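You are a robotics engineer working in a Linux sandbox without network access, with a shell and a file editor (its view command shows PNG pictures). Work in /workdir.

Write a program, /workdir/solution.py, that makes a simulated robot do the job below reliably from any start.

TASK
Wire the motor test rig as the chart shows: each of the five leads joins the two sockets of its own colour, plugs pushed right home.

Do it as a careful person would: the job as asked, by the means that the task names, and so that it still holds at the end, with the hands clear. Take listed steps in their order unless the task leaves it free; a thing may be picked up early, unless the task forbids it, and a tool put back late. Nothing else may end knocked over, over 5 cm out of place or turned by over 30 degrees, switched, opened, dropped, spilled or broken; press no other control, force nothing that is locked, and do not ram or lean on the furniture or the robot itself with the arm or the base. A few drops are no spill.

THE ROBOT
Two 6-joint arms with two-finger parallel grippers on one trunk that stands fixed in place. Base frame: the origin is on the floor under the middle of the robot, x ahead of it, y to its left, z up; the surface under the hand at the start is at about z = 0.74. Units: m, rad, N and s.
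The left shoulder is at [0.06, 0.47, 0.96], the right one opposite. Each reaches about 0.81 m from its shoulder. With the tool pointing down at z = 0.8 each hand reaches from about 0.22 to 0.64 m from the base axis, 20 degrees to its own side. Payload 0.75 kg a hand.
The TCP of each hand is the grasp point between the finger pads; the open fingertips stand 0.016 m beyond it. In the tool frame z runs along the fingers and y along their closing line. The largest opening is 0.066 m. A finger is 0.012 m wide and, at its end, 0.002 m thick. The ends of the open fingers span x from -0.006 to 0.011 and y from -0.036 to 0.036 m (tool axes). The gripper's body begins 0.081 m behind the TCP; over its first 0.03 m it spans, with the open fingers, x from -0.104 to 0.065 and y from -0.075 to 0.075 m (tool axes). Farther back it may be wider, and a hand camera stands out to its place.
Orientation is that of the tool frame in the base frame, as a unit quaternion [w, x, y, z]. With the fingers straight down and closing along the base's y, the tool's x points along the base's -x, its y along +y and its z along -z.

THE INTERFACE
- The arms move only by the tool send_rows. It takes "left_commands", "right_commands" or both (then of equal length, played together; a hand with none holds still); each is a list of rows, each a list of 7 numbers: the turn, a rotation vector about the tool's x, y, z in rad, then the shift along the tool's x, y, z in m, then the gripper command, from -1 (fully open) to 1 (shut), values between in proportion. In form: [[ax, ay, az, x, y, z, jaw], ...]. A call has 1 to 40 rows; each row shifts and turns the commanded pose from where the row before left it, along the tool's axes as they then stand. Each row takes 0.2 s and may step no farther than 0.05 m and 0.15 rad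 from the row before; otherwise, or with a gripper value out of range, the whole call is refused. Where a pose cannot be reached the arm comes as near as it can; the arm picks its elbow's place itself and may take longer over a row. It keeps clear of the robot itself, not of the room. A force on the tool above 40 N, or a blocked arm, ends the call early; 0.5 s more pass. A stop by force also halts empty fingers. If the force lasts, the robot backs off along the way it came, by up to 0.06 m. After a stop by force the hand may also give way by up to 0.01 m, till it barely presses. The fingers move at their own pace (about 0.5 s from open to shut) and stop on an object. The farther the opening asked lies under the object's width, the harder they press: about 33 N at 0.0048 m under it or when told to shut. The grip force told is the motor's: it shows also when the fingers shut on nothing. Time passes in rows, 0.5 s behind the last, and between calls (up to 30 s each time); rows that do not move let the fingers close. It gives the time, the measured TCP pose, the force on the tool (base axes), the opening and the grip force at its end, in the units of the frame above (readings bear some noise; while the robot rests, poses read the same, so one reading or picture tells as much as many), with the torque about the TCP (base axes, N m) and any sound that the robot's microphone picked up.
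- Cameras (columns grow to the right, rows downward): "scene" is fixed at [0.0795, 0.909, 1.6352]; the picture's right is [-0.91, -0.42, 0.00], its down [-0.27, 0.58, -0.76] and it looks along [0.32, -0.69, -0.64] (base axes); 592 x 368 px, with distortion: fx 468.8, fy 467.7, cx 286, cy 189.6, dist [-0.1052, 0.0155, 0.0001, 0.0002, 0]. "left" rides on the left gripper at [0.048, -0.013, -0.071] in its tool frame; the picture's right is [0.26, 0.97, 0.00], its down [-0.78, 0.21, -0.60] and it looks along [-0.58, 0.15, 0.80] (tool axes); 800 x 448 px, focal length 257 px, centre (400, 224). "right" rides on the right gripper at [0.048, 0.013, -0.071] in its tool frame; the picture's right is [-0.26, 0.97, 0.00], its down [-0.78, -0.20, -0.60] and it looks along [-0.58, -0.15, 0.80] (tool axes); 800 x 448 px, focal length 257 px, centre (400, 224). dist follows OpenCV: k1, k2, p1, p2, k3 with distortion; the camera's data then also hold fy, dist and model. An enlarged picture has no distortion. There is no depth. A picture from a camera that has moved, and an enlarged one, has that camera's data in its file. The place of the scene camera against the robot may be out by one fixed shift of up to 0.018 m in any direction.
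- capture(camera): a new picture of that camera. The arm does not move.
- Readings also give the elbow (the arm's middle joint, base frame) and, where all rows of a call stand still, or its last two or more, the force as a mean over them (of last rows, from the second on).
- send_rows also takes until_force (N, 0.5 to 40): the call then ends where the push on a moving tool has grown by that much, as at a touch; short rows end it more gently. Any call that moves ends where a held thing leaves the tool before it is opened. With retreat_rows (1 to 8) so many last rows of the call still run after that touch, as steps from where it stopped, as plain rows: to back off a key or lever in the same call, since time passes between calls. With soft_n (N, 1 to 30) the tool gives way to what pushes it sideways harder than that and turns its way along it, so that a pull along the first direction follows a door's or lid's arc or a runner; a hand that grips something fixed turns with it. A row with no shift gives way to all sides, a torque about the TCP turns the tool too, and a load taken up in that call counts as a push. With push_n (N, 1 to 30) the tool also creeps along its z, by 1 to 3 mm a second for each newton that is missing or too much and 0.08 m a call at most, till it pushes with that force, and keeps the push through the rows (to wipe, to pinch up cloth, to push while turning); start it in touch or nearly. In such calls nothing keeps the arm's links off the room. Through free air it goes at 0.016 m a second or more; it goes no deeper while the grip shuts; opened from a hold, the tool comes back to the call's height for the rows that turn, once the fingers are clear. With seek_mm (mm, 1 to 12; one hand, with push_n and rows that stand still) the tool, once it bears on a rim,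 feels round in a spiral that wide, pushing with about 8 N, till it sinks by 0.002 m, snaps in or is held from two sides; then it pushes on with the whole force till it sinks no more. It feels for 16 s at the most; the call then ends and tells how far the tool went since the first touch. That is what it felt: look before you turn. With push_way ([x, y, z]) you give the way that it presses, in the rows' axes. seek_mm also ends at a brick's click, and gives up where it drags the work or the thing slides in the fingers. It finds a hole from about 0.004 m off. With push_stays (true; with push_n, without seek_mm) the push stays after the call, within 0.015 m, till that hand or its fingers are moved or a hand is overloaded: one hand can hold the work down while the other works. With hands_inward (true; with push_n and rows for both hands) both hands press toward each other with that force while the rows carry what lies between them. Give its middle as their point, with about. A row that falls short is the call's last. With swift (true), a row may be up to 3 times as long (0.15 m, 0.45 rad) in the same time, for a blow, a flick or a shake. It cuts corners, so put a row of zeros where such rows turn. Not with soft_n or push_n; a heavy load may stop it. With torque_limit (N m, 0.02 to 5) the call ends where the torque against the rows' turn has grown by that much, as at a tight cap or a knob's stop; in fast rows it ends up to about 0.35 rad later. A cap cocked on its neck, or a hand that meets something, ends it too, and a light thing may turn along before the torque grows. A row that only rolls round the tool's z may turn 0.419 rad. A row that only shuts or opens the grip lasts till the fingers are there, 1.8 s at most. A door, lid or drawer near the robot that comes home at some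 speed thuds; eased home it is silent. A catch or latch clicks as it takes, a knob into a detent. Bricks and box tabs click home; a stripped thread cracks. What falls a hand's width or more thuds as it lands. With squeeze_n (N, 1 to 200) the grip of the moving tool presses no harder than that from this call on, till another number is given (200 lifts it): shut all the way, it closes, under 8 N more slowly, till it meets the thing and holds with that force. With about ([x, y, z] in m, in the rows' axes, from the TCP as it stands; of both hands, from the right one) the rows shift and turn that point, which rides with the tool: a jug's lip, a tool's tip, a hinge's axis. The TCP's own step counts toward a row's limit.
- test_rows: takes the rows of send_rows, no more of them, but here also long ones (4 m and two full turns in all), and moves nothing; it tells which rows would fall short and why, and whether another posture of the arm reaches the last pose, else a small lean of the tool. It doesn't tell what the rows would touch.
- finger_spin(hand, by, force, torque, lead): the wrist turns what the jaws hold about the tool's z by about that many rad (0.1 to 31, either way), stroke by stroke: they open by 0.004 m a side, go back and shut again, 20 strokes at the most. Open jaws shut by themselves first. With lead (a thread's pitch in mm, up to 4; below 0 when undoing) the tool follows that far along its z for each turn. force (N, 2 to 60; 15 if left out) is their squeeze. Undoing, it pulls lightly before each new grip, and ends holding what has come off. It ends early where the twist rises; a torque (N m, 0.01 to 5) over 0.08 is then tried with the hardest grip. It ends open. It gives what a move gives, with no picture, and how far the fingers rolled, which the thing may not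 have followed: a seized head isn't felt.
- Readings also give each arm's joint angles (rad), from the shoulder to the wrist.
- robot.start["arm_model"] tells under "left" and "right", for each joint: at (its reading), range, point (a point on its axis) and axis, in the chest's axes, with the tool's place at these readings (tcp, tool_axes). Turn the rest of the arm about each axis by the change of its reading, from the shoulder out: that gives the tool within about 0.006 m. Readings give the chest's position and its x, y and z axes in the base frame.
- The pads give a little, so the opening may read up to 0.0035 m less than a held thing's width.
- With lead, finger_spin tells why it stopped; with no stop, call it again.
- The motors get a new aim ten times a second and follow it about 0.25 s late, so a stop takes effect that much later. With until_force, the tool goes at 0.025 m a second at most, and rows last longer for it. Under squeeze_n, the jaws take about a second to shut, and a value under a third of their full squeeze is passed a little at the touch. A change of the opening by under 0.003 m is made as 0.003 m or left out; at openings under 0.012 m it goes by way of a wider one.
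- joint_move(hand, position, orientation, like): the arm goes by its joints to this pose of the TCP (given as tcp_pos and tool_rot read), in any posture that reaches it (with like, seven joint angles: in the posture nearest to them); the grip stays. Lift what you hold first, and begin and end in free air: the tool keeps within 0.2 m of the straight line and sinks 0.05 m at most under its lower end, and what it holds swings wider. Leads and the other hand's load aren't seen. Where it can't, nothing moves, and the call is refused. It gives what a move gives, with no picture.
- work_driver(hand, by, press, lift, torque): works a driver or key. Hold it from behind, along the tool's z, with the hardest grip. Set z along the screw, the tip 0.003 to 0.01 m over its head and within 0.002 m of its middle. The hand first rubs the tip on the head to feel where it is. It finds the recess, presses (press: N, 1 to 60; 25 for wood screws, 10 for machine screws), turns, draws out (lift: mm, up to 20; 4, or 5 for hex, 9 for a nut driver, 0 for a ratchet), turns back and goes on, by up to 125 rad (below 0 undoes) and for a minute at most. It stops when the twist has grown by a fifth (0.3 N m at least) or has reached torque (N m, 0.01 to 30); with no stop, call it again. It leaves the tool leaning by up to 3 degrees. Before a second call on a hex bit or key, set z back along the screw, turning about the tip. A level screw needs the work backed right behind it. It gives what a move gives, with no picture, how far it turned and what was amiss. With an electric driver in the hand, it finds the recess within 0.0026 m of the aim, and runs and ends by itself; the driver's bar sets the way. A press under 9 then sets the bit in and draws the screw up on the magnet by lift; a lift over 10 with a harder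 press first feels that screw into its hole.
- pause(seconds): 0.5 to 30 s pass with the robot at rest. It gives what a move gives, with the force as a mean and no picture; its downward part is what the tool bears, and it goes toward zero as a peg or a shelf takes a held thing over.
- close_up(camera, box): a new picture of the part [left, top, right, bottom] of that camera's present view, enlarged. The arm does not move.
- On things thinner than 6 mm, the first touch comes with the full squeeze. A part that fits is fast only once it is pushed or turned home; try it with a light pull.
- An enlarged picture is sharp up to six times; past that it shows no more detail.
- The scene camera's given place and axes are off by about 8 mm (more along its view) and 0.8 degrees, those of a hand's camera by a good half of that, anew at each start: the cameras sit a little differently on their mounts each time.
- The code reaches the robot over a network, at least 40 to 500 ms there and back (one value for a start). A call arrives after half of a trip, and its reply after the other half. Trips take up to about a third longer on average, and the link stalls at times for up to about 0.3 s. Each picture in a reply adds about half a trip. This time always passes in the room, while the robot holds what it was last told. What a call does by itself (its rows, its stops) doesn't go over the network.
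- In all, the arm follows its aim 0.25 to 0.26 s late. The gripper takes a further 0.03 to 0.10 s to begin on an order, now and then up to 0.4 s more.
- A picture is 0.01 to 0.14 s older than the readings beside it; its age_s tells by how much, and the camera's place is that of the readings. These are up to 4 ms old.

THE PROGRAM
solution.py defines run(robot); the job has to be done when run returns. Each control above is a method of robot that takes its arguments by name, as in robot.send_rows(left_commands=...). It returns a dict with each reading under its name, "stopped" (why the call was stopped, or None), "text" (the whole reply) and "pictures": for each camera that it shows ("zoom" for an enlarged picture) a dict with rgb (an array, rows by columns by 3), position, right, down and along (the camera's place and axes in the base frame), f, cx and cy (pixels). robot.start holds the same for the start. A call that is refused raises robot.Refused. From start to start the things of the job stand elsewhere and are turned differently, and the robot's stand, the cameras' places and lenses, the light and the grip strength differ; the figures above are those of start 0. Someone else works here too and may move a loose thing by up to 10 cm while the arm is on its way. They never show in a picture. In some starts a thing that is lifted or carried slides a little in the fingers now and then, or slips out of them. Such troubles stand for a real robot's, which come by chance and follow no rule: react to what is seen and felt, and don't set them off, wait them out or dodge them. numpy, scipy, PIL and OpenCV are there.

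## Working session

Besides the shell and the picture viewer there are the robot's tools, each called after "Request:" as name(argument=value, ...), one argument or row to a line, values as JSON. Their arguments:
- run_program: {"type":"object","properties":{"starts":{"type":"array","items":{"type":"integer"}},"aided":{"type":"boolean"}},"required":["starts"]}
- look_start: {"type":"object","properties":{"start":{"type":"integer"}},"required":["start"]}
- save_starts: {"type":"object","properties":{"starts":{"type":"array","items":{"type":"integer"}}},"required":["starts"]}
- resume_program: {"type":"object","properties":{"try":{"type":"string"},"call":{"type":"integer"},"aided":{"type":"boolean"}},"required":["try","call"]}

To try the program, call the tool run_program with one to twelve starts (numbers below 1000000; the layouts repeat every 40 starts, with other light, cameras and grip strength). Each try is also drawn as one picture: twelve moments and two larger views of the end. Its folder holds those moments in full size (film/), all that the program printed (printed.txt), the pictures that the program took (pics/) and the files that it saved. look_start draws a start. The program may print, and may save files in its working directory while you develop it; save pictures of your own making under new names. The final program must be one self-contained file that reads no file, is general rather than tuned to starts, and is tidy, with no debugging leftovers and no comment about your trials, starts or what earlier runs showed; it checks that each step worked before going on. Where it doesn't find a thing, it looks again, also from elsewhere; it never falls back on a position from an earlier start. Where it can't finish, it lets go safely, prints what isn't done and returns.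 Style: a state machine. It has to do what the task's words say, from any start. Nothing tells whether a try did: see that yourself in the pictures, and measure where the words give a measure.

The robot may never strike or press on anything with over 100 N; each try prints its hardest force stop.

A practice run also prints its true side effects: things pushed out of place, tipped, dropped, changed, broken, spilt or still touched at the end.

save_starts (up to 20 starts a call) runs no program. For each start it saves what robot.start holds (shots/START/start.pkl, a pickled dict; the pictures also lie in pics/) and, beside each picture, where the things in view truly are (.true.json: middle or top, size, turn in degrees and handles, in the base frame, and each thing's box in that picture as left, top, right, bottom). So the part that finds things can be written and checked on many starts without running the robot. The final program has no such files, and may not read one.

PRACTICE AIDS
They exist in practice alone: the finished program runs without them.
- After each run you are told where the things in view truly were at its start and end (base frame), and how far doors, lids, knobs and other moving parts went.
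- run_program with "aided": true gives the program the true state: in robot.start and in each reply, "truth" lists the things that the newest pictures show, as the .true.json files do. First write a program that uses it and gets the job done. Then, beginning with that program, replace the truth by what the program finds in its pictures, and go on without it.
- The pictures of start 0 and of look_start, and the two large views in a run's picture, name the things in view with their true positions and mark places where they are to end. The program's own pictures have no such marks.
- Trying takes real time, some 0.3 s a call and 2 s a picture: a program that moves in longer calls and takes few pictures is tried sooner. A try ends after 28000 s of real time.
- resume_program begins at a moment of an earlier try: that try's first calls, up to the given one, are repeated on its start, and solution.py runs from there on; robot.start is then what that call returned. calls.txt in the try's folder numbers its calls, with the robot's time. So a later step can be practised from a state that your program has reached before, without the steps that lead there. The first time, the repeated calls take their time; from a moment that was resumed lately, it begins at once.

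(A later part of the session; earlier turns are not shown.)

```bash
cd /workdir && sed -n 420,880p tmp/final_solution.py
```

```text
            normals.append(-outward)
        corners = np.array(LABELS[label]) / 1000 + (y, 0)
        for a, b in zip(corners, np.roll(corners, -1, axis=0)):
            line(a, b, 0.002)
    for right, left in PANELS:
        corners = np.array([(right, PANEL_FOOT), (left, PANEL_FOOT), (left, PANEL_TOP), (right, PANEL_TOP)])
        for a, b in zip(corners, np.roll(corners, -1, axis=0)):
            line(a, b, 0.004)
    return np.array(points), np.array(normals)


RIG_POINTS, RIG_NORMALS = rig_edges()


def rig_outline(view, rig, T=None):
    uv = view.project(apply(rig, RIG_POINTS), T)
    normal = normals_of(uv, view.project(apply(rig, RIG_POINTS + 1e-4 * np.cross(X, RIG_NORMALS)), T))
    outward = view.project(apply(rig, RIG_POINTS + 1e-4 * RIG_NORMALS), T) - uv
    return uv, normal * np.sign((normal * outward).sum(1))[:, None]


def socket_spots(view):
    """Small round spots of the leads' colours: (colour, pixel)."""
    hue, saturation, value = cv2.split(cv2.cvtColor(cv2.GaussianBlur(view.rgb, (0, 0), 0.8), cv2.COLOR_RGB2HSV))
    spots = []
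    for colour, middle, span in (("red", 0, 25), ("yellow", 55, 20), ("green", 135, 35), ("blue", 220, 25)):
        mask = (abs((hue - middle + 180) % 360 - 180) < span) & (saturation > 0.38) & (value > 0.15) & (view.free > 0)
        for contour in cv2.findContours(mask.astype(np.uint8), cv2.RETR_EXTERNAL, cv2.CHAIN_APPROX_NONE)[0]:
            if 10 <= len(contour) <= 250:
                middle_px, (short, long), _ = cv2.fitEllipse(contour)
                if short > 0.3 * long and abs(cv2.contourArea(contour) / (np.pi * short * long / 4) - 1) < 0.15:
                    spots.append((colour, middle_px))
    return spots


def search_rig(view, height):
    """Find the row of sockets anywhere in a picture. Gives the rig's frame and the camera's, or None."""
    spots = socket_spots(view)
    if len(spots) < 5:
        return None
    pixels = np.array([uv for _, uv in spots])
    places = view.cast(pixels, height)
    alike = np.array([[colour == socket[0] for colour, _ in spots] for socket in SOCKETS])
    best = (4.5, None)

    def frames(x):
        return frame(rot(Z * x[8]), [x[6], x[7], height]), view.T @ nudge(x)

    def sockets(x):
        rig, T = frames(x)
        return view.project(apply(rig, SOCKET_POINTS), T)

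    for (a, i), (b, j) in itertools.combinations(zip(*np.nonzero(alike)), 2):
        apart = (places[i] - places[j]) / max(SOCKET_POINTS[a, 1] - SOCKET_POINTS[b, 1], 1e-6)
        if not 2 <= b - a <= 5 or abs(apart[1] - 1) > 0.25 or abs(apart[0]) > 0.35:
            continue
        prior = np.r_[np.zeros(6), (places[i] - SOCKET_POINTS[a])[:2], 0]
        x, these, those = prior, [a, b], [i, j]
        for tolerance in (0.35, 0.2, 0.08):
            x, _ = refine(lambda x: (sockets(x)[these] - pixels[those]).ravel() / (6 * tolerance), x,
                          [0.05] * 3 + [0.008] * 3 + [0.2, 0.2, 0.03], prior, rounds=3)
            uv = sockets(x)
            pitch = np.linalg.norm(np.gradient(uv, SOCKET_POINTS[:, 1], axis=0), axis=1) * SOCKET_PITCH
            miss = np.where(alike, np.linalg.norm(uv[:, None] - pixels, axis=2) / pitch[:, None], 9)
            these = np.nonzero(miss.min(1) < tolerance)[0]
            those = miss.argmin(1)[these]
            if len(these) < 3:
                break
        merit = len(these) - np.linalg.norm(x[:3]) * 5
        if len(these) >= 5 and merit > best[0]:
            best = (merit, frames(x))
    return best[1]


def slide_to_rig(view, rig, reach):
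    """Turn the camera so that the rig's outline lies best on the picture, within `reach` metres."""
    white = view.channel("white")
    uv, _ = rig_outline(view, rig)
    seen = sample(view.free, uv) > 0.5
    if seen.sum() < 40:
        return
    middle = apply(rig, RIG_POINTS[seen].mean(0))
    scale = view.scale(middle)
    step = max(1.0, 0.0008 * scale)
    light = cv2.GaussianBlur(cv2.dilate(white, np.ones((2 * int(0.012 * scale) + 1,) * 2)), (0, 0), 0.004 * scale)
    image = cv2.GaussianBlur(white / (light + 0.05), (0, 0), step)
    span = np.arange(-np.ceil(reach * scale / step), np.ceil(reach * scale / step) + 1) * step
    shifts = np.stack(np.meshgrid(span, span), -1).reshape(-1, 1, 2)
    axis, best = unit(middle - view.T[:3, 3]), (-np.inf, None)
    for roll in np.arange(-round(reach / 0.008), round(reach / 0.008) + 1) * 1.5 * DEG:
        T = frame(rot(axis * roll) @ view.T[:3, :3], view.T[:3, 3])
        uv, normal = (a[seen][::2] for a in rig_outline(view, rig, T))
        fall = sample(image, shifts + uv - 1.5 * step * normal, np.nan) - sample(image, shifts + uv + 1.5 * step * normal, np.nan)
        merit = np.nan_to_num(np.clip(fall, -0.3, 0.3)).mean(1)
        if merit.max() > best[0]:
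            best = (merit.max(), T, shifts[merit.argmax(), 0])
    _, view.T, shift = best
    pixel = view.project(middle)
    turn = np.cross(unit(view.rays(pixel + shift)), unit(view.rays(pixel)))
    view.T = frame(rot(turn) @ view.T[:3, :3], view.T[:3, 3])


def fit_rig(view, rig, reach=0.008, spread=(0.03, 0.006)):
    """Correct a picture's camera by the rig in it. Gives the covariance of the camera's frame,
    or None, with the camera left as it was, where the rig isn't seen well."""
    guess, world = view.T, apply(rig, RIG_POINTS)
    if apply(inverse(rig), guess[:3, 3])[0] > -0.02:
        return None
    if reach:
        slide_to_rig(view, rig, reach)
    start = inverse(guess) @ view.T
    x = np.r_[turn_of(start[:3, :3]), start[:3, 3]]
    depth = apply(inverse(guess), world)[:, 2]
    for near in (0.003, 0.002, 0.0012, 0.0007, 0.0005):
        uv, normal = rig_outline(view, rig)
        seen = (sample(view.free, uv) > 0.5) & (depth > 0.02)
        if seen.sum() < 40:
            break
        pixels = max(2.0, near * view.f[0] / np.median(depth[seen]))
        offsets, found, visible = find_edges(view.channel("white"), view.free, uv, normal, pixels, 0.035)
        found &= seen
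        target, noise = (uv + normal * offsets[:, None])[found], max(0.4, pixels / 5)
        if found.sum() < 30:
            break
        x, covariance = refine(
            lambda x: ((view.project(world[found], guess @ nudge(x)) - target) * normal[found]).sum(1) / noise,
            x, np.repeat(spread, 3), rounds=3)
        view.T = guess @ nudge(x)
    else:
        good = (found & (abs(offsets) < 0.35 * pixels)).sum()
        if good >= max(60, 0.65 * (visible & seen).sum()):
            return 4 * covariance
    view.T = guess
    return None


# ---------------------------------------------------------------- plugs

# A plug's frame has its origin on the shoulder and x along the pin. Profiles are (x, radius).
BODY = [(-0.030, 0.0047), (-0.029, 0.0055), (-0.001, 0.0055), (0.0, 0.0047)]
TAIL = [(-0.038, 0.0027), (-0.030, 0.0036)]
PIN = [(0.0, 0.0019), (0.014, 0.0019), (0.016, 0.0008)]
PIN_LENGTH = 0.016
PLUG_RADIUS = 0.0055


def lathe(profile):
    a = np.linspace(0, 2 * np.pi, 48, endpoint=False)
    return np.array([[x, r * np.cos(t), r * np.sin(t)] for x, r in profile for t in a])


PARTS = [lathe(BODY), lathe(TAIL), lathe(PIN)]


def plug_frame(shoulder, heading, pitch=0.0):
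    return frame(rot(Z * heading) @ rot(-Y * pitch), shoulder)


def heading_of(T):
    return np.arctan2(T[1, 0], T[0, 0])


def plug_hulls(view, plug):
    """For each part of a plug, its outline in the picture and the model points on it."""
    hulls = []
    for points in PARTS:
        uv = view.project(apply(plug, points)).astype(np.float32)
        k = cv2.convexHull(uv, returnPoints=False, clockwise=False)[:, 0]
        hulls.append((uv[k], points[k]))
    return hulls


def plug_outline(view, plug, spacing):
    """Points round a plug's outline: in its frame, in the picture, their normals, and their part."""
    hulls, found = plug_hulls(view, plug), []
    for part, (uv, points) in enumerate(hulls):
        uv, points = np.vstack([uv, uv[:1]]), np.vstack([points, points[:1]])
        along = np.r_[0, np.cumsum(np.linalg.norm(np.diff(uv, axis=0), axis=1))]
        s = np.arange(0, along[-1], max(spacing, along[-1] / 150))
        k = np.clip(np.searchsorted(along, s, "right") - 1, 0, len(uv) - 2)
        model = np.stack([np.interp(s, along, c) for c in points.T], 1)
        pixel, normal = view.project(apply(plug, model)), normals_of(uv[k], uv[k + 1])
        keep = np.ones(len(s), bool)
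        for other, (hull, _) in enumerate(hulls):
            if other != part:
                keep &= [cv2.pointPolygonTest(hull, tuple(p), False) < 0 for p in pixel + 2 * normal]
        found.append((model[keep], pixel[keep], normal[keep], np.full(keep.sum(), part)))
    return [np.concatenate(column) for column in zip(*found)]


def fit_plug(view, colour, guess, spread, reaches, with_pin=True):
    """Lay a plug's outline on the edges of a picture. `spread` tells how far it may turn and shift
    from the guess. Gives its frame and the share of the visible outline that was found."""
    x, scale = np.zeros(6), view.scale(guess[:3, 3])
    for reach in reaches:
        pixels = max(2.0, reach * scale)
        model, uv, normal, part = plug_outline(view, guess @ nudge(x), max(1.5, 0.001 * scale))
        edges = np.array([find_edges(view.channel(colour), view.free, uv, normal, pixels, 0.04),
                          find_edges(view.channel("yellow"), view.free, uv, normal, pixels, 0.025)])
        offsets, found, visible = np.where(part < 2, edges[0], edges[1] * with_pin)
        found, target = found > 0, uv + normal * offsets[:, None]
        if found.sum() < 12:
            return guess, 0.0
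        x, _ = refine(lambda x: ((view.project(apply(guess @ nudge(x), model)) - target) * normal).sum(1)[found]
                      / (0.4 * pixels), x, spread, rounds=3)
    return guess @ nudge(x), (found & (abs(offsets) < 0.6 * pixels)).sum() / max(visible.sum(), 12)


def stencil(*patches):
    """Points beside a plug's axis, as rows of (along, across, weight)."""
    return np.array([(x / 1000, y / 1000, weight / len(xs) / len(ys))
                     for xs, ys, weight in patches for x in xs for y in ys])


COLOUR_STENCIL = stencil((range(-28, 0, 4), (-3.5, 0, 3.5), 0.36), ((-33, -36, -40, -44), (0,), 0.08),
                         (range(-28, 0, 4), (-8.5, 8.5), -0.22), ((-38, -42), (-5.5, 5.5), -0.06),
                         ((8, 12), (-4.5, 4.5), -0.08), ((22, 26), (0,), -0.04))
GOLD_STENCIL = stencil(((8, 10, 12, 14), (0,), 0.1), ((10, 14), (-4.5, 4.5), -0.06))
REAR_STENCIL = stencil((range(-29, -19), (-4.3, 4.3), 0.35), (range(-36, -8, 3), (0,), 0.2),
                       (range(-42, -32), (-4.7, 4.7), -0.3), (range(-30, -14, 3), (-8, 8), -0.15))


def match(view, colour, pattern, shoulders, axes):
    """How well a colour follows a stencil laid along each of these plugs."""
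    across = unit(np.cross(axes, shoulders - view.T[:3, 3]))
    x, y, weight = pattern.T
    points = shoulders[:, None] + x[:, None] * axes[:, None] + y[:, None] * across[:, None]
    return sample(view.likeness(colour), view.project(points)) @ weight


def plug_merits(view, colour, shoulders, axes):
    """How much the picture looks like a plug at each of these places; 1 at best."""
    return match(view, colour, COLOUR_STENCIL, shoulders, axes) + match(view, "gold", GOLD_STENCIL, shoulders, axes)


def bench_map(view, colour, height, xs, ys):
    """A colour's likeness on a level plane, with rows along `xs` and columns along `ys`."""
    points = np.stack(np.broadcast_arrays(xs[:, None], ys, height), -1)
    local = apply(inverse(view.T), points)
    return sample(view.likeness(colour), view.pixels(local)) * (local[..., 2] > 0.02)


def fit_lying(view, colour, guess):
    """The plug that lies on the bench near a guess: its frame, and how sure it is."""
    slides, best = box(np.arange(-0.006, 0.0061, 0.001), np.arange(-0.004, 0.0041, 0.001), [0]), (-np.inf, None)
    for turn in np.arange(-9, 10, 3) * DEG:
        plug = guess @ frame(p=-0.015 * X) @ plug_frame(0 * X, turn) @ frame(p=0.015 * X)
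        shifts = slides @ plug[:3, :3].T
        merits = outline_merits(view, colour, plug, shifts)
        best = max(best, (merits.max(), shifted(plug, shifts[merits.argmax()])), key=lambda choice: choice[0])
    plug, share = fit_plug(view, colour, best[1], [1e-3, 0.02, 0.1, 0.003, 0.003, 0.0005], (0.0015, 0.001))
    return plug, (plug_merits(view, colour, plug[None, :3, 3], plug[None, :3, 0])[0] + share) / 2


def lying_plugs(view, colour, height, area):
    """The plugs of a colour that lie on the bench within an area (x0, x1, y0, y1), as (frame, merit)."""
    xs, ys = np.arange(area[0], area[1], 0.0015), np.arange(area[2], area[3], 0.0015)
    flat = bench_map(view, colour, height, xs, ys)
    core, around = cv2.GaussianBlur(flat, (0, 0), 2.0), cv2.GaussianBlur(flat, (0, 0), 7.0)
    stout = np.where(core > 0.35, core - around, 0)
    peaks = np.argwhere((stout > 0.55) & (stout == ndimage.maximum_filter(stout, 11)))
    heading, along, across = (grid.ravel() for grid in np.meshgrid(
        np.arange(0, 360, 10) * DEG, np.arange(0.003, 0.028, 0.003), (-0.0015, 0, 0.0015)))
    axes = np.stack([np.cos(heading), np.sin(heading), 0 * heading], 1)
    found = []
    for i, j in sorted(peaks, key=lambda peak: -stout[tuple(peak)])[:12]:
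        shoulders = [xs[i], ys[j], height] + along[:, None] * axes + across[:, None] * np.cross(Z, axes)
        merits = plug_merits(view, colour, shoulders, axes)
        ahead = axes @ axes[merits.argmax()] > 0
        for k in (np.where(ahead, merits, -1).argmax(), np.where(ahead, -1, merits).argmax()):
            if merits[k] > max(0.45, merits.max() - 0.15):
                found.append(fit_lying(view, colour, plug_frame(shoulders[k], heading[k])))
    return distinct(found)


def middle_of(plug):
    return apply(plug, [-0.015, 0, 0])


def distinct(found):
    """Keep the best of the findings (frame, merit) that lie at one place."""
    kept = []
    for plug, merit in sorted(found, key=lambda finding: -finding[1]):
        if all(np.linalg.norm(middle_of(plug) - middle_of(other)) > 0.014 for other, _ in kept):
            kept.append((plug, merit))
    return kept


def outline_merits(view, colour, plug, shifts):
    """How well the picture's edges follow a plug's outline, with the plug moved by each of these shifts."""
    scale = view.scale(plug[:3, 3])
    model, _, normal, part = plug_outline(view, plug, max(1.0, 0.0008 * scale))
    uv, side = view.project(apply(plug, model) + shifts[:, None]), normal * max(1.0, 0.0005 * scale)
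    falls = [sample(view.channel(name), uv - side) - sample(view.channel(name), uv + side) for name in (colour, "yellow")]
    shown = sample(view.free, uv - side) * sample(view.free, uv + side)
    return (shown * (np.tanh(np.maximum(np.where(part < 2, *falls), 0) / 0.08) - 0.4)).sum(1) / 50


def held_plug(view, colour, tool, guess):
    """Where a plug sits between the fingers: its frame in the tool's, and how well it fits.
    It may have slid along the pads, or turned between them."""
    grip = apply(inverse(guess), PAD)[0] * X
    slides = box(np.arange(-0.012, 0.0121, 0.0008), [0], np.arange(-0.004, 0.0041, 0.001))
    doubt = 0.02 * np.log1p((slides[:, 0] / 0.002) ** 2) + 0.03 * np.log1p((slides[:, 2] / 0.001) ** 2)
    best = (-np.inf, None)
    for pitch in np.r_[-60:-15:3, -15:15:1.5, 15:61:3] * DEG:
        plug = tool @ guess @ frame(p=grip) @ plug_frame(0 * X, 0, pitch) @ frame(p=-grip)
        shifts = slides @ plug[:3, :3].T
        merits = outline_merits(view, colour, plug, shifts) - doubt - 0.02 * np.log1p((pitch / 0.05) ** 2)
        best = max(best, (merits.max(), shifted(plug, shifts[merits.argmax()])), key=lambda choice: choice[0])
    plug, share = fit_plug(view, colour, best[1], [1e-3, 0.02, 0.015, 0.001, 0.0005, 0.0007], (0.001, 0.0007, 0.0005))
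    return inverse(tool) @ plug, share


def plug_in_socket(view, colour, socket):
    """How far a socket's plug stands out from home, or None if no plug is seen there, and whether that is
    seen clearly. Its cord may pull it askew, and its shoulder doesn't show against the socket's ring."""
    outs, turns = (grid.ravel() for grid in np.meshgrid(np.arange(-0.002, 0.0165, 0.001), np.arange(-18, 19, 2) * DEG))
    axes = np.c_[np.cos(turns), np.sin(turns), 0 * turns] @ socket[:3, :3].T
    merits = match(view, colour, REAR_STENCIL, socket[:3, 3] - outs[:, None] * axes, axes) - turns ** 2
    guess = socket @ plug_frame(0 * X, turns[merits.argmax()]) @ frame(p=-outs[merits.argmax()] * X)
    view = view.without([apply(socket, box((-0.004, 0.002), (-0.01, 0.01), (-0.006, 0.007)))], 0)
    plug, share = fit_plug(view, colour, guess, [1e-3, 0.002, 0.04, 0.003, 0.0007, 0.0003], (0.002, 0.001, 0.0007), False)
    out = -apply(inverse(socket), plug[:3, 3])[0]
    return (out if merits.max() + share > 0.8 else None), share > 0.7


def seated_solid(k):
    """The room that a plug in socket `k` takes up, in the rig's frame."""
    return box((-0.045, 0), SOCKET_POINTS[k, 1] + np.array([-0.006, 0.006]), (-0.006, 0.006))


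# ---------------------------------------------------------------- cords

CORD, CORD_RADIUS, CORD_STEP = 0.32, 0.002, 0.006
CORD_LENGTHS = np.arange(0, CORD + 0.048, CORD_STEP)
ON_PLUG = -np.outer(0.014 + CORD_LENGTHS[:5], X)
RING = np.array([[r * np.cos(a), r * np.sin(a), 0] for r in (0.3, 0.65, 1) for a in np.arange(0, 360, 30) * DEG])


def likeness_in(views, colour, points):
    """A colour's likeness at these points, from several pictures together."""
    each = np.array([sample(view.likeness(colour), view.project(points)) for view in views])
    return np.where(each.max(0) > 0, each.max(0), each.min(0))


def covered(views, colour, points):
    """Whether any other lead than this one shows at these points."""
    return np.max([likeness_in(views, other, points) for other in COLOURS if other != colour], axis=0) > 0.7


def clutter(views, colour, points, radius):
    """The share of the bench round each point that the other leads cover."""
    return covered(views, colour, points[:, None] + radius * RING).mean(1)


def follow_cord(views, colour, plug, table):
    """The way of a lead from this plug's middle to the other's: points at CORD_LENGTHS, and how well each is seen."""
    bends = np.linspace(-0.45, 0.45, 7)
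    ways, headings, merits = apply(plug, ON_PLUG)[None], np.array([heading_of(plug) + np.pi]), np.zeros(1)
    for length in CORD_LENGTHS[len(ON_PLUG):]:
        merits, headings = (merits[:, None] - 2 * bends ** 2).ravel(), (headings[:, None] + bends).ravel()
        ways, axes = np.repeat(ways, len(bends), 0), np.stack([np.cos(headings), np.sin(headings), 0 * headings], 1)
        ahead = ways[:, -1] + CORD_STEP * axes
        ahead[:, 2] = np.interp(length, (0.045, 0.175), (plug[2, 3], table + CORD_RADIUS))
        seen = likeness_in(views, colour, ahead[:, None] + np.cross(Z, axes)[:, None] * [[-0.0014], [0], [0.0014]]).mean(1)
        again = np.linalg.norm(ways[:, :-2] - ahead[:, None], axis=2).min(1, initial=1) < CORD_STEP
        merits += np.where(again, -0.5, seen)
        order = np.argsort(-merits)
        cells = np.round(np.c_[ahead[:, :2] / 0.0015, headings / 0.3])[order]
        keep = order[np.sort(np.unique(cells, axis=0, return_index=True)[1])[:500]]
        ways, headings, merits = np.concatenate([ways, ahead[:, None]], 1)[keep], headings[keep], merits[keep]
    return ways[0], likeness_in(views, colour, ways[0])


def crossings(view, table):
    """Where a picture shows one lead cut in two by another that lies over it: (lower, upper, point)."""
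    width = 2 * CORD_RADIUS * view.scale(view.cast([view.width / 2, view.height / 2], table))
    reach, pieces, found = np.ones((2 * round(1.4 * width) + 1,) * 2), {}, []
    for colour in COLOURS:
        _, labels, sizes, _ = cv2.connectedComponentsWithStats((view.likeness(colour) > 0).astype(np.uint8))
        pieces[colour] = np.where(sizes[labels, cv2.CC_STAT_AREA] > 2.5 * width ** 2, labels, 0).astype(np.float32)
    for lower, labels in pieces.items():
        between = cv2.dilate(labels, reach) > cv2.erode(np.where(labels > 0, labels, 1e6), reach)
        for upper in set(COLOURS) - {lower}:
            _, _, sizes, middles = cv2.connectedComponentsWithStats((between & (pieces[upper] > 0)).astype(np.uint8))
            found += [(lower, upper, view.cast(uv, table))
                      for uv, size in zip(middles[1:], sizes[1:, cv2.CC_STAT_AREA]) if size > 0.7 * width ** 2]
    return found


def trailed(point, ways, length):
    """Where a thing at `point` ends when a cord of this length is led along each of these ways.
    The cord draws it and, being stiff, also pushes it."""
    least = 0.7 * min(length, np.linalg.norm(point - ways[0, 0]))
    for ahead in ways:
        distance = np.linalg.norm(point - ahead, axis=1, keepdims=True) + 1e-9
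        point = point + (point - ahead) * (np.clip(distance, least, length) / distance - 1)
    return point


def foreign(colour, other):
    """Whether one is a supply lead and the other a motor lead. Hooked together, such two are too short."""
    return (colour in SUPPLY) != (other in SUPPLY)


def blocks(m, points):
    """Whether a plug in socket `m` keeps the fingers from plugs at these points of the rig's frame."""
    return (points[..., 0] > -0.065) & (abs(points[..., 1] - SOCKET_POINTS[m, 1]) < 0.06)


def traps(colour, points, k=None):
    """Whether the finished lead of this colour lies round these points of the rig's frame,
    or between them and socket `k`."""
    left, right = [y for other, _, y in SOCKETS if other == colour]
    reach, (x, y, _) = 0.045 + 0.42 * np.sqrt(CORD ** 2 - (left - right) ** 2), np.moveaxis(points, -1, 0)
    if k is not None and foreign(colour, SOCKETS[k][0]):
        left, right = (np.inf, right) if SOCKET_POINTS[k, 1] < right else (left, -np.inf)
    return (x > -reach) & (y > right - 0.025) & (y < left + 0.025) & (k is None or colour != SOCKETS[k][0])


# ---------------------------------------------------------------- the arms

# The robot keeps this outline of the open hand clear of its body, whose front is a wall.
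GUARDED = skeleton(finger_solids(0.064) + [box((-0.02, 0.014), (-0.074, 0.074), (-0.078, -0.098)),
                                           box((0, 0.06), (-0.012, 0.012), (-0.077, -0.1))], 0.012)
BODY_FRONT, BODY_TOP = 0.172, 0.832
STIFFNESS = np.array([85, 260, 250, 45, 80, 15])
MOST_LEAD = 0.115


class Arm:
    """One arm. It reads a little off, so it has two kinematics: `told` for readings and commands, and `real`."""

    def __init__(self, hand, start):
        self.hand, self.side = hand, 1 if hand == "left" else -1
        self.real = self.told = Kinematics(start["arm_model"][hand], np.array(start["chest position"]))
        self.take(start)
        self.command, self.lag, self.opening = self.read, np.zeros(6), WIDEST
        view = View(start["pictures"][hand])
        self.lens, self.caution = inverse(self.read) @ view.read, 0.006
        self.mount_share, self.camera = find_mount(view, self.lens, self.width)
        self.optics = view.f[0], view.centre + 0.5, np.array([view.width, view.height])

    def check_mount(self, picture):
        """Keep the camera's place on the hand that fits the open fingers best."""
        share, camera = find_mount(View(picture), self.lens, self.width)
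        if share > self.mount_share:
            self.mount_share, self.camera = share, camera

    def take(self, reply):
        w, x, y, z = reply[self.hand + "_tool_rot"]
        self.read = frame(Rotation.from_quat([x, y, z, w]).as_matrix(), reply[self.hand + "_tcp_pos"])
        self.width = reply[self.hand + "_gripper_width"]
        self.force = np.array(reply[self.hand + "_ft_force"])

    @property
    def pose(self):
        return self.as_real(self.read)

    @property
```

```bash
cd /workdir && sed -n 880,1300p tmp/final_solution.py
```

```text
    @property
    def trailing(self):
        """How far the joints now lie behind their command, through friction and sag."""
        return self.told.solve(self.command, True) - self.told.solve(self.read, True)

    def as_real(self, read):
        return self.real.forward(self.told.solve(read, True))

    def as_read(self, pose):
        return self.told.forward(self.real.solve(pose, True))

    def leading(self, pose, force=0 * X, at=0 * X):
        """The command that brings the soft joints to a pose, bearing with `force` at the point `at`."""
        q = self.real.solve(pose, True)
        give = self.real.levers(q, at) @ force / STIFFNESS
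        give *= min(1.0, MOST_LEAD / max(abs(self.lag + give).max(), 1e-6))
        return self.told.forward(q + self.lag + give)

    def ease(self, pose):
        """How far the arm is from its limits at this pose, in rad or their like; below zero out of reach."""
        q = self.real.solve(pose)
        if q is None:
            return -1.0
        low, high = self.told.limits.T
        x, y, _ = apply(pose, -self.told.tool[:3, 3])
        ease = min((q - low).min(), (high - q).min(), q[2] - 0.4, q[4] - 0.15, max(x - 0.15, y * self.side - 0.22) / 0.15)
        if pose[0, 3] < BODY_FRONT + 0.16:
            x, _, z = apply(self.as_read(pose), GUARDED).T
            clearance = (x - BODY_FRONT + 4 * np.maximum(z - BODY_TOP, 0)).min()
            ease = min(ease, 0.08 + 30 * (clearance - self.caution))
        return ease

    def window(self, target, size):
        """The part of the camera's picture that shows `size` metres round a target."""
        f, centre, whole = self.optics
        local = apply(inverse(self.pose @ self.camera), target)
        half = whole * np.clip(f * size / max(local[2], 0.01) / whole[1], 1 / 12, 1 / 2)
        middle = np.clip(centre + f * local[:2] / max(local[2], 0.01), half, whole - half)
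        return [float(edge) for edge in (*(middle - half), *(middle + half))]

    def view(self, picture):
        """A picture from this hand, with its camera where it really is and the fingers masked."""
        view = View(picture)
        view.joints = self.told.solve(view.read @ inverse(self.lens), True)
        tool = self.real.forward(view.joints)
        view.T = tool @ self.camera
        return view.without([apply(tool, solid) for solid in finger_solids(self.width)], 0.0007)

    def camera_slopes(self, q):
        """The camera's frame at these joint readings, and how each of the errors turns and shifts it."""
        *frames, tool = self.real.chain(q)
        camera = tool @ self.camera
        parts = [slopes(camera, self.real.axes(frames), [F[:3, 3] for F in frames], np.zeros((0, 3)))]
        return camera, np.hstack(parts + [slopes(camera, F[:3, :3].T, F[:3, 3], F[:3, :3].T) for F in (tool, self.real.base)])


def slopes(T, axes, pivots, ways):
    """How the frame T turns and shifts, in its own axes, with turns about `axes` and shifts along `ways`."""
    turns = np.vstack([axes, np.zeros_like(ways)])
    shifts = np.vstack([np.cross(axes, T[:3, 3] - np.array(pivots)), ways])
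    return np.hstack([turns @ T[:3, :3], shifts @ T[:3, :3]]).T


class Calibration:
    """The rig's place and both arms' errors, fitted to all the views of the rig so far."""
    ARM_SPREAD = np.r_[20, 20, 20, 50, 30, 50, 4, 4, 4, 1.2, 0.8, 1.2, 7, 12, 1, 2.5, 2.5, 4] / 1000
    SPREAD = np.r_[0.05, 0.1, 0.1, 0.001, ARM_SPREAD, ARM_SPREAD]
    NOISE = np.diag([0.002] * 3 + [0.0006] * 3) ** 2

    def __init__(self, arms, rig):
        self.arms, self.sights = arms, []
        self.prior = np.r_[0, rig[:2, 3], TABLE + SOCKET_HEIGHT, np.zeros(36)]
        self.x, self.covariance = self.prior, np.diag(self.SPREAD ** 2)

    @property
    def rig(self):
        return frame(rot(Z * self.x[0]), self.x[1:4])

    def predict(self, arm, q):
        """The camera's frame in the rig's, and its slopes."""
        camera, by_arm = arm.camera_slopes(q)
        J, k = np.zeros((6, 40)), 4 + 18 * HANDS.index(arm.hand)
        J[:, :4], J[:, k:k + 18] = -slopes(camera, [Z], [self.x[1:4]], np.eye(3)), by_arm
        return inverse(self.rig) @ camera, J

    def doubt(self, arm, q):
        """Covariance of the camera's frame against the rig."""
        J = self.predict(arm, q)[1]
        return J @ self.covariance @ J.T + self.NOISE

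    def add(self, arm, q, camera, covariance):
        """Take in one more view, unless it goes against the others."""
        seen = inverse(self.rig) @ camera
        miss = difference(self.predict(arm, q)[0], seen)
        if miss @ np.linalg.solve(self.doubt(arm, q) + covariance, miss) > 40:
            return False
        self.sights.append((arm, q, seen, np.linalg.inv(covariance + self.NOISE)))
        for _ in range(3):
            H, g = np.diag(self.SPREAD ** -2), (self.prior - self.x) / self.SPREAD ** 2
            for arm, q, seen, weight in self.sights:
                predicted, J = self.predict(arm, q)
                miss = difference(predicted, seen)
                if seen is not self.sights[-1][2] or _:
                    weight = weight / (1 + miss @ weight @ miss / 20)
                H, g = H + J.T @ weight @ J, g + J.T @ weight @ miss
            self.covariance = np.linalg.inv(H)
            self.x = self.x + self.covariance @ g
            for hand, errors in zip(HANDS, self.x[4:].reshape(2, 18)):
                self.arms[hand].real = self.arms[hand].told.altered(errors)
        return True


# ---------------------------------------------------------------- moving and looking

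TRAVEL_HEIGHT = TABLE + 0.16


def aimed(arm, target, heading, tilt, distance, pixel):
    """The pose that shows `target` at a distance in the direction `pixel` (right, down; per unit along)."""
    R = tool_axes(heading, tilt)
    return frame(R, target - R @ apply(arm.camera, distance * unit([*pixel, 1])))


def park_pose(arm):
    return frame(tool_axes(0, 0), [0.28, 0.42 * arm.side, 1.0])


class Station:
    """The robot with its two arms and their cameras. One arm works while the other is parked."""

    def __init__(self, robot):
        self.robot = robot
        self.arms = {hand: Arm(hand, robot.start) for hand in HANDS}
        self.calibration = None
        self.seated = []
        self.heard = ""

    @property
    def rig(self):
        return self.calibration.rig

    @property
    def table(self):
        return self.rig[2, 3] - SOCKET_HEIGHT

    def socket(self, k):
        return self.rig @ frame(p=SOCKET_POINTS[k])

    def open_sockets(self, colour):
        return [k for k, socket in enumerate(SOCKETS) if socket[0] == colour and k not in self.seated]

    def seated_solids(self):
        return [apply(self.rig, seated_solid(k)) for k in self.seated]

    def take(self, arm, reply):
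        for each in self.arms.values():
            each.take(reply)
        self.heard += str(reply.get("heard", ""))
        if reply["stopped"] or "out of reach" in reply["text"]:
            arm.command = arm.read
            arm.caution += 0.003 * ("robot's body" in reply["text"])
            raise Trouble(reply["stopped"] or "the arm fell short")

    def steer(self, arm, commands, rest, **limits):
        """Lead the commanded pose through these poses, and rest for so many rows."""
        rows, jaw = [], 1 - 2 * arm.opening / WIDEST
        for command in commands:
            n = int(np.ceil(max(*np.divide(gap(arm.command, command), (0.048, 0.145)), 1)))
            steps = [blend(arm.command, command, k / n) for k in range(n + 1)]
            rows += [difference(a, b) for a, b in zip(steps, steps[1:])]
            arm.command = command
        rows = [[*map(float, row), float(jaw)] for row in rows + [np.zeros(6)] * rest]
        for k in range(0, len(rows), 40):
            self.take(arm, self.robot.send_rows(**{arm.hand + "_commands": rows[k:k + 40]}, **limits))

    def grip(self, arm, opening):
        arm.opening = opening
        self.steer(arm, [], 4)

    def move(self, arm, *poses, step=0.035, rest=1, **limits):
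        start, path = arm.as_real(arm.command), []
        for pose in poses:
            path += arm.real.way(start, pose, step)
            start = pose
        self.steer(arm, [arm.as_read(pose) for pose in path], rest, **limits)
        arm.lag = arm.trailing
        distance, angle = gap(arm.read, arm.command)
        if distance > 0.045 or angle > 0.2:
            raise Trouble("the arm is held back")

    def track(self, arm, pose, learn=0.5, rest=1):
        """One short step that goes on the way the arm came, with the command ahead by the joints' lag."""
        self.steer(arm, [arm.leading(pose)], rest)
        arm.lag = arm.lag + learn * (arm.trailing - arm.lag)

    def travel(self, arm, goal):
        """Go over everything on the bench to a pose, with the other arm out of the way."""
        self.park(self.arms[OTHER[arm.hand]])
        self.move(arm, raised(arm.pose, TRAVEL_HEIGHT), raised(goal, TRAVEL_HEIGHT), goal, rest=3)

    def park(self, arm):
        if gap(arm.pose, park_pose(arm))[0] > 0.05:
            self.move(arm, raised(arm.pose, TRAVEL_HEIGHT), park_pose(arm), step=0.045)

    def reset(self, arm):
        """Bring an empty arm back to its parking place and posture, by its joints."""
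        pose = park_pose(arm)
        x, y, z, w = map(float, Rotation.from_matrix(pose[:3, :3]).as_quat())
        like = np.insert(arm.told.solve(pose), 2, 0).tolist()
        self.take(arm, self.robot.joint_move(hand=arm.hand, position=pose[:3, 3].tolist(),
                                             orientation=[w, x, y, z], like=like))
        arm.command = pose

    def look(self, arm, target=None, size=0.0):
        """A picture from a hand, whole or enlarged to show `size` metres round a target."""
        if target is None:
            picture = self.robot.capture(camera=arm.hand)["pictures"][arm.hand]
            if arm.opening == WIDEST:
                arm.check_mount(picture)
        else:
            picture = self.robot.close_up(camera=arm.hand, box=arm.window(target, size))["pictures"]["zoom"]
        return arm.view(picture)

    def calibrate(self, view, arm):
        """Use the rig in a picture to correct the arms' errors. Gives the rig's frame in the camera's, or None."""
        if self.calibration is None:
            found = search_rig(view, TABLE + SOCKET_HEIGHT)
            if found is None:
                return None
            self.calibration = Calibration(self.arms, found[0])
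        view = view.without(self.seated_solids(), 0.001)
        distance = np.linalg.norm(view.T[:3, 3] - self.rig[:3, 3])
        doubt = np.diag(self.calibration.doubt(arm, view.joints))
        reach = 2.5 * np.sqrt(doubt[:2].sum() * distance ** 2 + doubt[3:5].sum())
        if reach > 0.015:
            found = search_rig(view, self.rig[2, 3])
            if found:
                view.T, reach = self.rig @ inverse(found[0]) @ found[1], 0.004
        covariance = fit_rig(view, self.rig, min(reach, 0.02), (0.03, 0.01))
        seen = inverse(view.T) @ self.rig
        if covariance is not None and self.calibration.add(arm, view.joints, view.T, covariance):
            return seen
        if not self.calibration.sights:
            self.calibration = None
        return None

    def sight_rig(self, arm):
        """Where the rig is, as this arm reckons in its present posture."""
        seen = self.calibrate(self.look(arm), arm)
        return self.rig if seen is None else arm.pose @ arm.camera @ seen

    def inspect(self, arm, k):
        """Look closely at a socket. Gives what `plug_in_socket` does."""
        rig = self.sight_rig(arm)
        view = self.look(arm, apply(rig, SOCKET_POINTS[k] - 0.02 * X), 0.035)
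        panel = view.without([apply(rig, seated_solid(m)) for m in self.seated], 0.001)
        fit_rig(panel, rig, 0, (0.001, 0.002))
        view.T = panel.T
        return plug_in_socket(view, SOCKETS[k][0], rig @ frame(p=SOCKET_POINTS[k]))

    def view_from_above(self, point, distance, turn=0.0):
        """Bring the better placed hand over a point, looking down on it. Gives the arm."""
        choices = []
        for arm, heading, tilt in itertools.product(self.arms.values(), (0, -25, 25), (0, 12, 24)):
            pose = aimed(arm, point, turn + heading * DEG, tilt * DEG, distance, (0, -0.5))
            at_work = gap(arm.pose, park_pose(arm))[0] > 0.05
            choices.append((min(arm.ease(pose), 0.3) + 0.05 * at_work - 0.002 * (tilt + abs(heading)), arm, pose))
        _, arm, pose = max(choices, key=lambda choice: choice[0])
        self.travel(arm, pose)
        return arm

    def survey(self, arm):
        """Look at the rig from several sides till this arm knows its own errors. True if it does."""
        for y, heading, distance in ((0, 20, 0.36), (0.1, 10, 0.3), (-0.05, 35, 0.3), (0.15, 0, 0.38), (0.05, 25, 0.42)):
            target = np.array([0.5, y * arm.side, TABLE + SOCKET_HEIGHT])
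            self.travel(arm, aimed(arm, target, -heading * arm.side * DEG, 35 * DEG, distance, (0.04, -0.5)))
            view = self.look(arm)
            if arm.mount_share > 0.76 and self.calibrate(view, arm) is not None:
                break
        else:
            return False
        poses, sockets, good = [], apply(self.rig, SOCKET_POINTS), [True]
        for back, y, up, heading, tilt in itertools.product(
                (0.1, 0.17, 0.24), (0, 0.12, 0.24), (0.06, 0.1), (-75, -40, 0, 40, 75), (20, 35)):
            pose = frame(tool_axes(heading * DEG, tilt * DEG), [self.rig[0, 3] - back, y * arm.side, self.rig[2, 3] + up])
            shown = (sample(view.free, view.project(sockets, pose @ arm.camera)) > 0).sum()
            if min(arm.ease(pose), arm.ease(raised(pose, TRAVEL_HEIGHT))) > 0.2 and shown >= 5:
                poses.append(pose)
        while poses and sum(good) < 7 and len(good) < 13:
            poses.sort(key=lambda pose: np.linalg.slogdet(self.calibration.doubt(arm, arm.real.solve(pose, True)))[1])
            self.travel(arm, poses.pop(-1 if good[-1] else len(poses) // 3))
            good.append(self.calibrate(self.look(arm), arm) is not None)
        return sum(good) >= 4


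# ---------------------------------------------------------------- choosing how to take a plug

NARROW = 0.018
HEEL = np.array([0.009, 0, 0.015])
BACKS = (0.019, 0.023, 0.016, 0.027)
HOVER = 0.05
RUN_UP = 0.06
FREE_FRONT = BODY_FRONT + 0.085
TILTS = np.array([22, 27, 17, 32, 12]) * DEG
ROLLS = np.array([0, 8, -8, 16, -16, 24, -24, 32, -32]) * DEG
NEVER = 1e3
HAND_POINTS = skeleton(finger_solids(NARROW) + PALM, 0.016)
HAND_MARGINS = 0.001 + 0.06 * np.linalg.norm(HAND_POINTS - PAD, axis=1)


def rolled(roll):
    return frame(rot(X * roll))


def grip_on(tilt, roll, back=BACKS[0]):
    """The tool's frame in a lying plug's: the fingertips reach down to the bench, `back` behind the shoulder."""
    R = tool_axes(0, tilt)
    depth = (PLUG_RADIUS - (PLUG_RADIUS + 0.002) * abs(np.sin(roll))) / np.cos(roll)
    return rolled(roll) @ frame(R, np.array([-back, 0, -depth]) - R @ HEEL)


def pinch_on(point, heading, tilt):
    """The tool's frame with the fingertips down on the bench, at either side of a point of a cord."""
    R = tool_axes(heading, tilt)
    return frame(R, point - CORD_RADIUS * Z - R @ HEEL)


class Planner:
    """Rates the ways to hold a plug by the arm's reach and by the hand's room beside the rig."""

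    def __init__(self, station):
        self.station = station

    def above(self, pose, height):
        """A pose raised by a height; near the rig it also draws away from the panels."""
        near = pose[0, 3] > self.station.rig[0, 3] - 0.05
        return shifted(pose, [-0.5 * near * max(0, height - 0.012), 0, height])

    def room(self, tool, socket=None):
        """How much more room the hand has than it needs, against the rig and the plugs in it."""
        solids = np.array(RIG_SOLIDS + [seated_solid(k) for k in self.station.seated if k != socket])
        points = apply(inverse(self.station.rig) @ tool, HAND_POINTS)
        near = points[:, 0] > -0.07
        outside = np.maximum(solids.min(1) * [1, 1, 0] - Z - points[near, None], points[near, None] - solids.max(1))
        distance = np.linalg.norm(np.maximum(outside, 0), axis=2) + np.minimum(outside.max(2), 0)
        above = (points[:, 2] + SOCKET_HEIGHT - HAND_MARGINS)[HAND_POINTS[:, 2] < -0.02]
        return min(np.min(distance.min(1) - HAND_MARGINS[near], initial=0.02), above.min())

    def strain(self, arm, tool, before, socket=None):
        """The cost of a pose that the hand comes to from `before`."""
        ease = min(arm.ease(tool), arm.ease(before))
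        room = self.room(tool, socket) if ease > 0.08 else -1
        if room < -0.006:
            return NEVER
        return 8 * max(0, 0.4 - ease) + 150 * max(0, 0.003 - room) + 2000 * max(0, -room)

    def best_roll(self, rate, weight):
        best = (NEVER, 0.0)
        for roll in ROLLS:
            if weight * roll ** 2 < best[0]:
                best = min(best, (weight * roll ** 2 + rate(roll), roll))
        return best

    def pick(self, arm, plug, tilt):
        """The cost and the roll for taking a lying plug. Where the wrist would have to turn it the long way
        round, the cord would wind about the fingers."""
        reach = np.arctan2(*(plug - arm.real.base)[1::-1, 3])
        winds = abs(reach + (heading_of(plug) - reach + np.pi) % (2 * np.pi) - np.pi) > 170 * DEG

        def rate(roll):
            tool = plug @ grip_on(tilt, roll)
            return 8 * winds + self.strain(arm, tool, self.above(tool, HOVER))
        return self.best_roll(rate, 15)

    def seat(self, arm, k, held):
        """The cost and the roll for putting a plug, held at `held` in the tool's frame, into socket `k`."""
        def rate(roll):
            tool = self.station.socket(k) @ rolled(roll) @ inverse(held)
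            return self.strain(arm, tool, shifted(tool, [-RUN_UP, 0, 0.045]), k)
        return self.best_roll(rate, 4)

    def seat_costs(self, k):
        return np.array([[self.seat(arm, k, inverse(grip_on(tilt, 0)))[0] + 20 * (tilt - TILTS[0]) ** 2
                          for tilt in TILTS] for arm in self.station.arms.values()])

    def pick_costs(self, plug):
        return np.array([[self.pick(arm, plug, tilt)[0] for tilt in TILTS] for arm in self.station.arms.values()])

    def hold(self, costs):
        """The cheapest of a table of costs: (cost, arm, tilt)."""
        hand, tilt = np.unravel_index(costs.argmin(), costs.shape)
        return costs.min(), self.station.arms[HANDS[hand]], TILTS[tilt]

    def trapped(self, points, k=None):
        """Whether the fingers, or a plug for socket `k`, would catch on a finished lead at these points."""
        local, finished = apply(inverse(self.station.rig), points), itertools.filterfalse(self.station.open_sockets, COLOURS)
        return sum((traps(colour, local, k) for colour in finished), 0 * local[..., 0]) > 0

    def awkward(self, points, k):
        """What it costs later if the plug for socket `k` lies at these points."""
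        x, y, _ = apply(inverse(self.station.rig), points).T
        beyond = [x + 0.09, np.maximum(FREE_FRONT - points[..., 0], 0.05 - BENCH_DEPTH - x), abs(y + 0.015) - 0.33]
        return 100 * np.maximum(beyond, 0).sum(0) + 4 * self.trapped(points, k)

    def hauls(self, point, ends, views):
        """The places to which a point of a cord may be drawn, and their costs. `ends` are the lead's plugs,
        as (middle, length of cord up to it, socket)."""
        station, (x, y, _) = self.station, self.station.rig[:3, 3]
        goals = box(x - np.arange(0.06, BENCH_DEPTH, 0.03), y + np.arange(-0.37, 0.35, 0.03), point[2:])
        corners = np.where([True, False, False], goals, point)
        ways = np.vstack([np.linspace(point + 0 * goals, corners, 6), np.linspace(corners, goals, 8)])
        costs = 4 * np.linalg.norm(goals - point, axis=1) + 35 * np.maximum(x - BENCH_DEPTH + 0.11 - goals[:, 0], 0)
        costs += 3 * self.trapped(point) + 3 * self.trapped(ways).any(0)
        for middle, length, k in ends:
            if k in station.seated:
                taut = np.linalg.norm(ways - middle, axis=2).max(0) - max(length - 0.06, np.linalg.norm(point - middle))
                costs += NEVER * (taut > 0.005)
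            else:
                places = trailed(middle, ways, length)
                costs += self.awkward(places, k) + 4 * clutter(views, SOCKETS[k][0], places, 0.025)
                costs += 8 * np.maximum(unit(goals - places + 1e-6)[:, 0] - 0.6, 0) * (places != middle).any(1)
```

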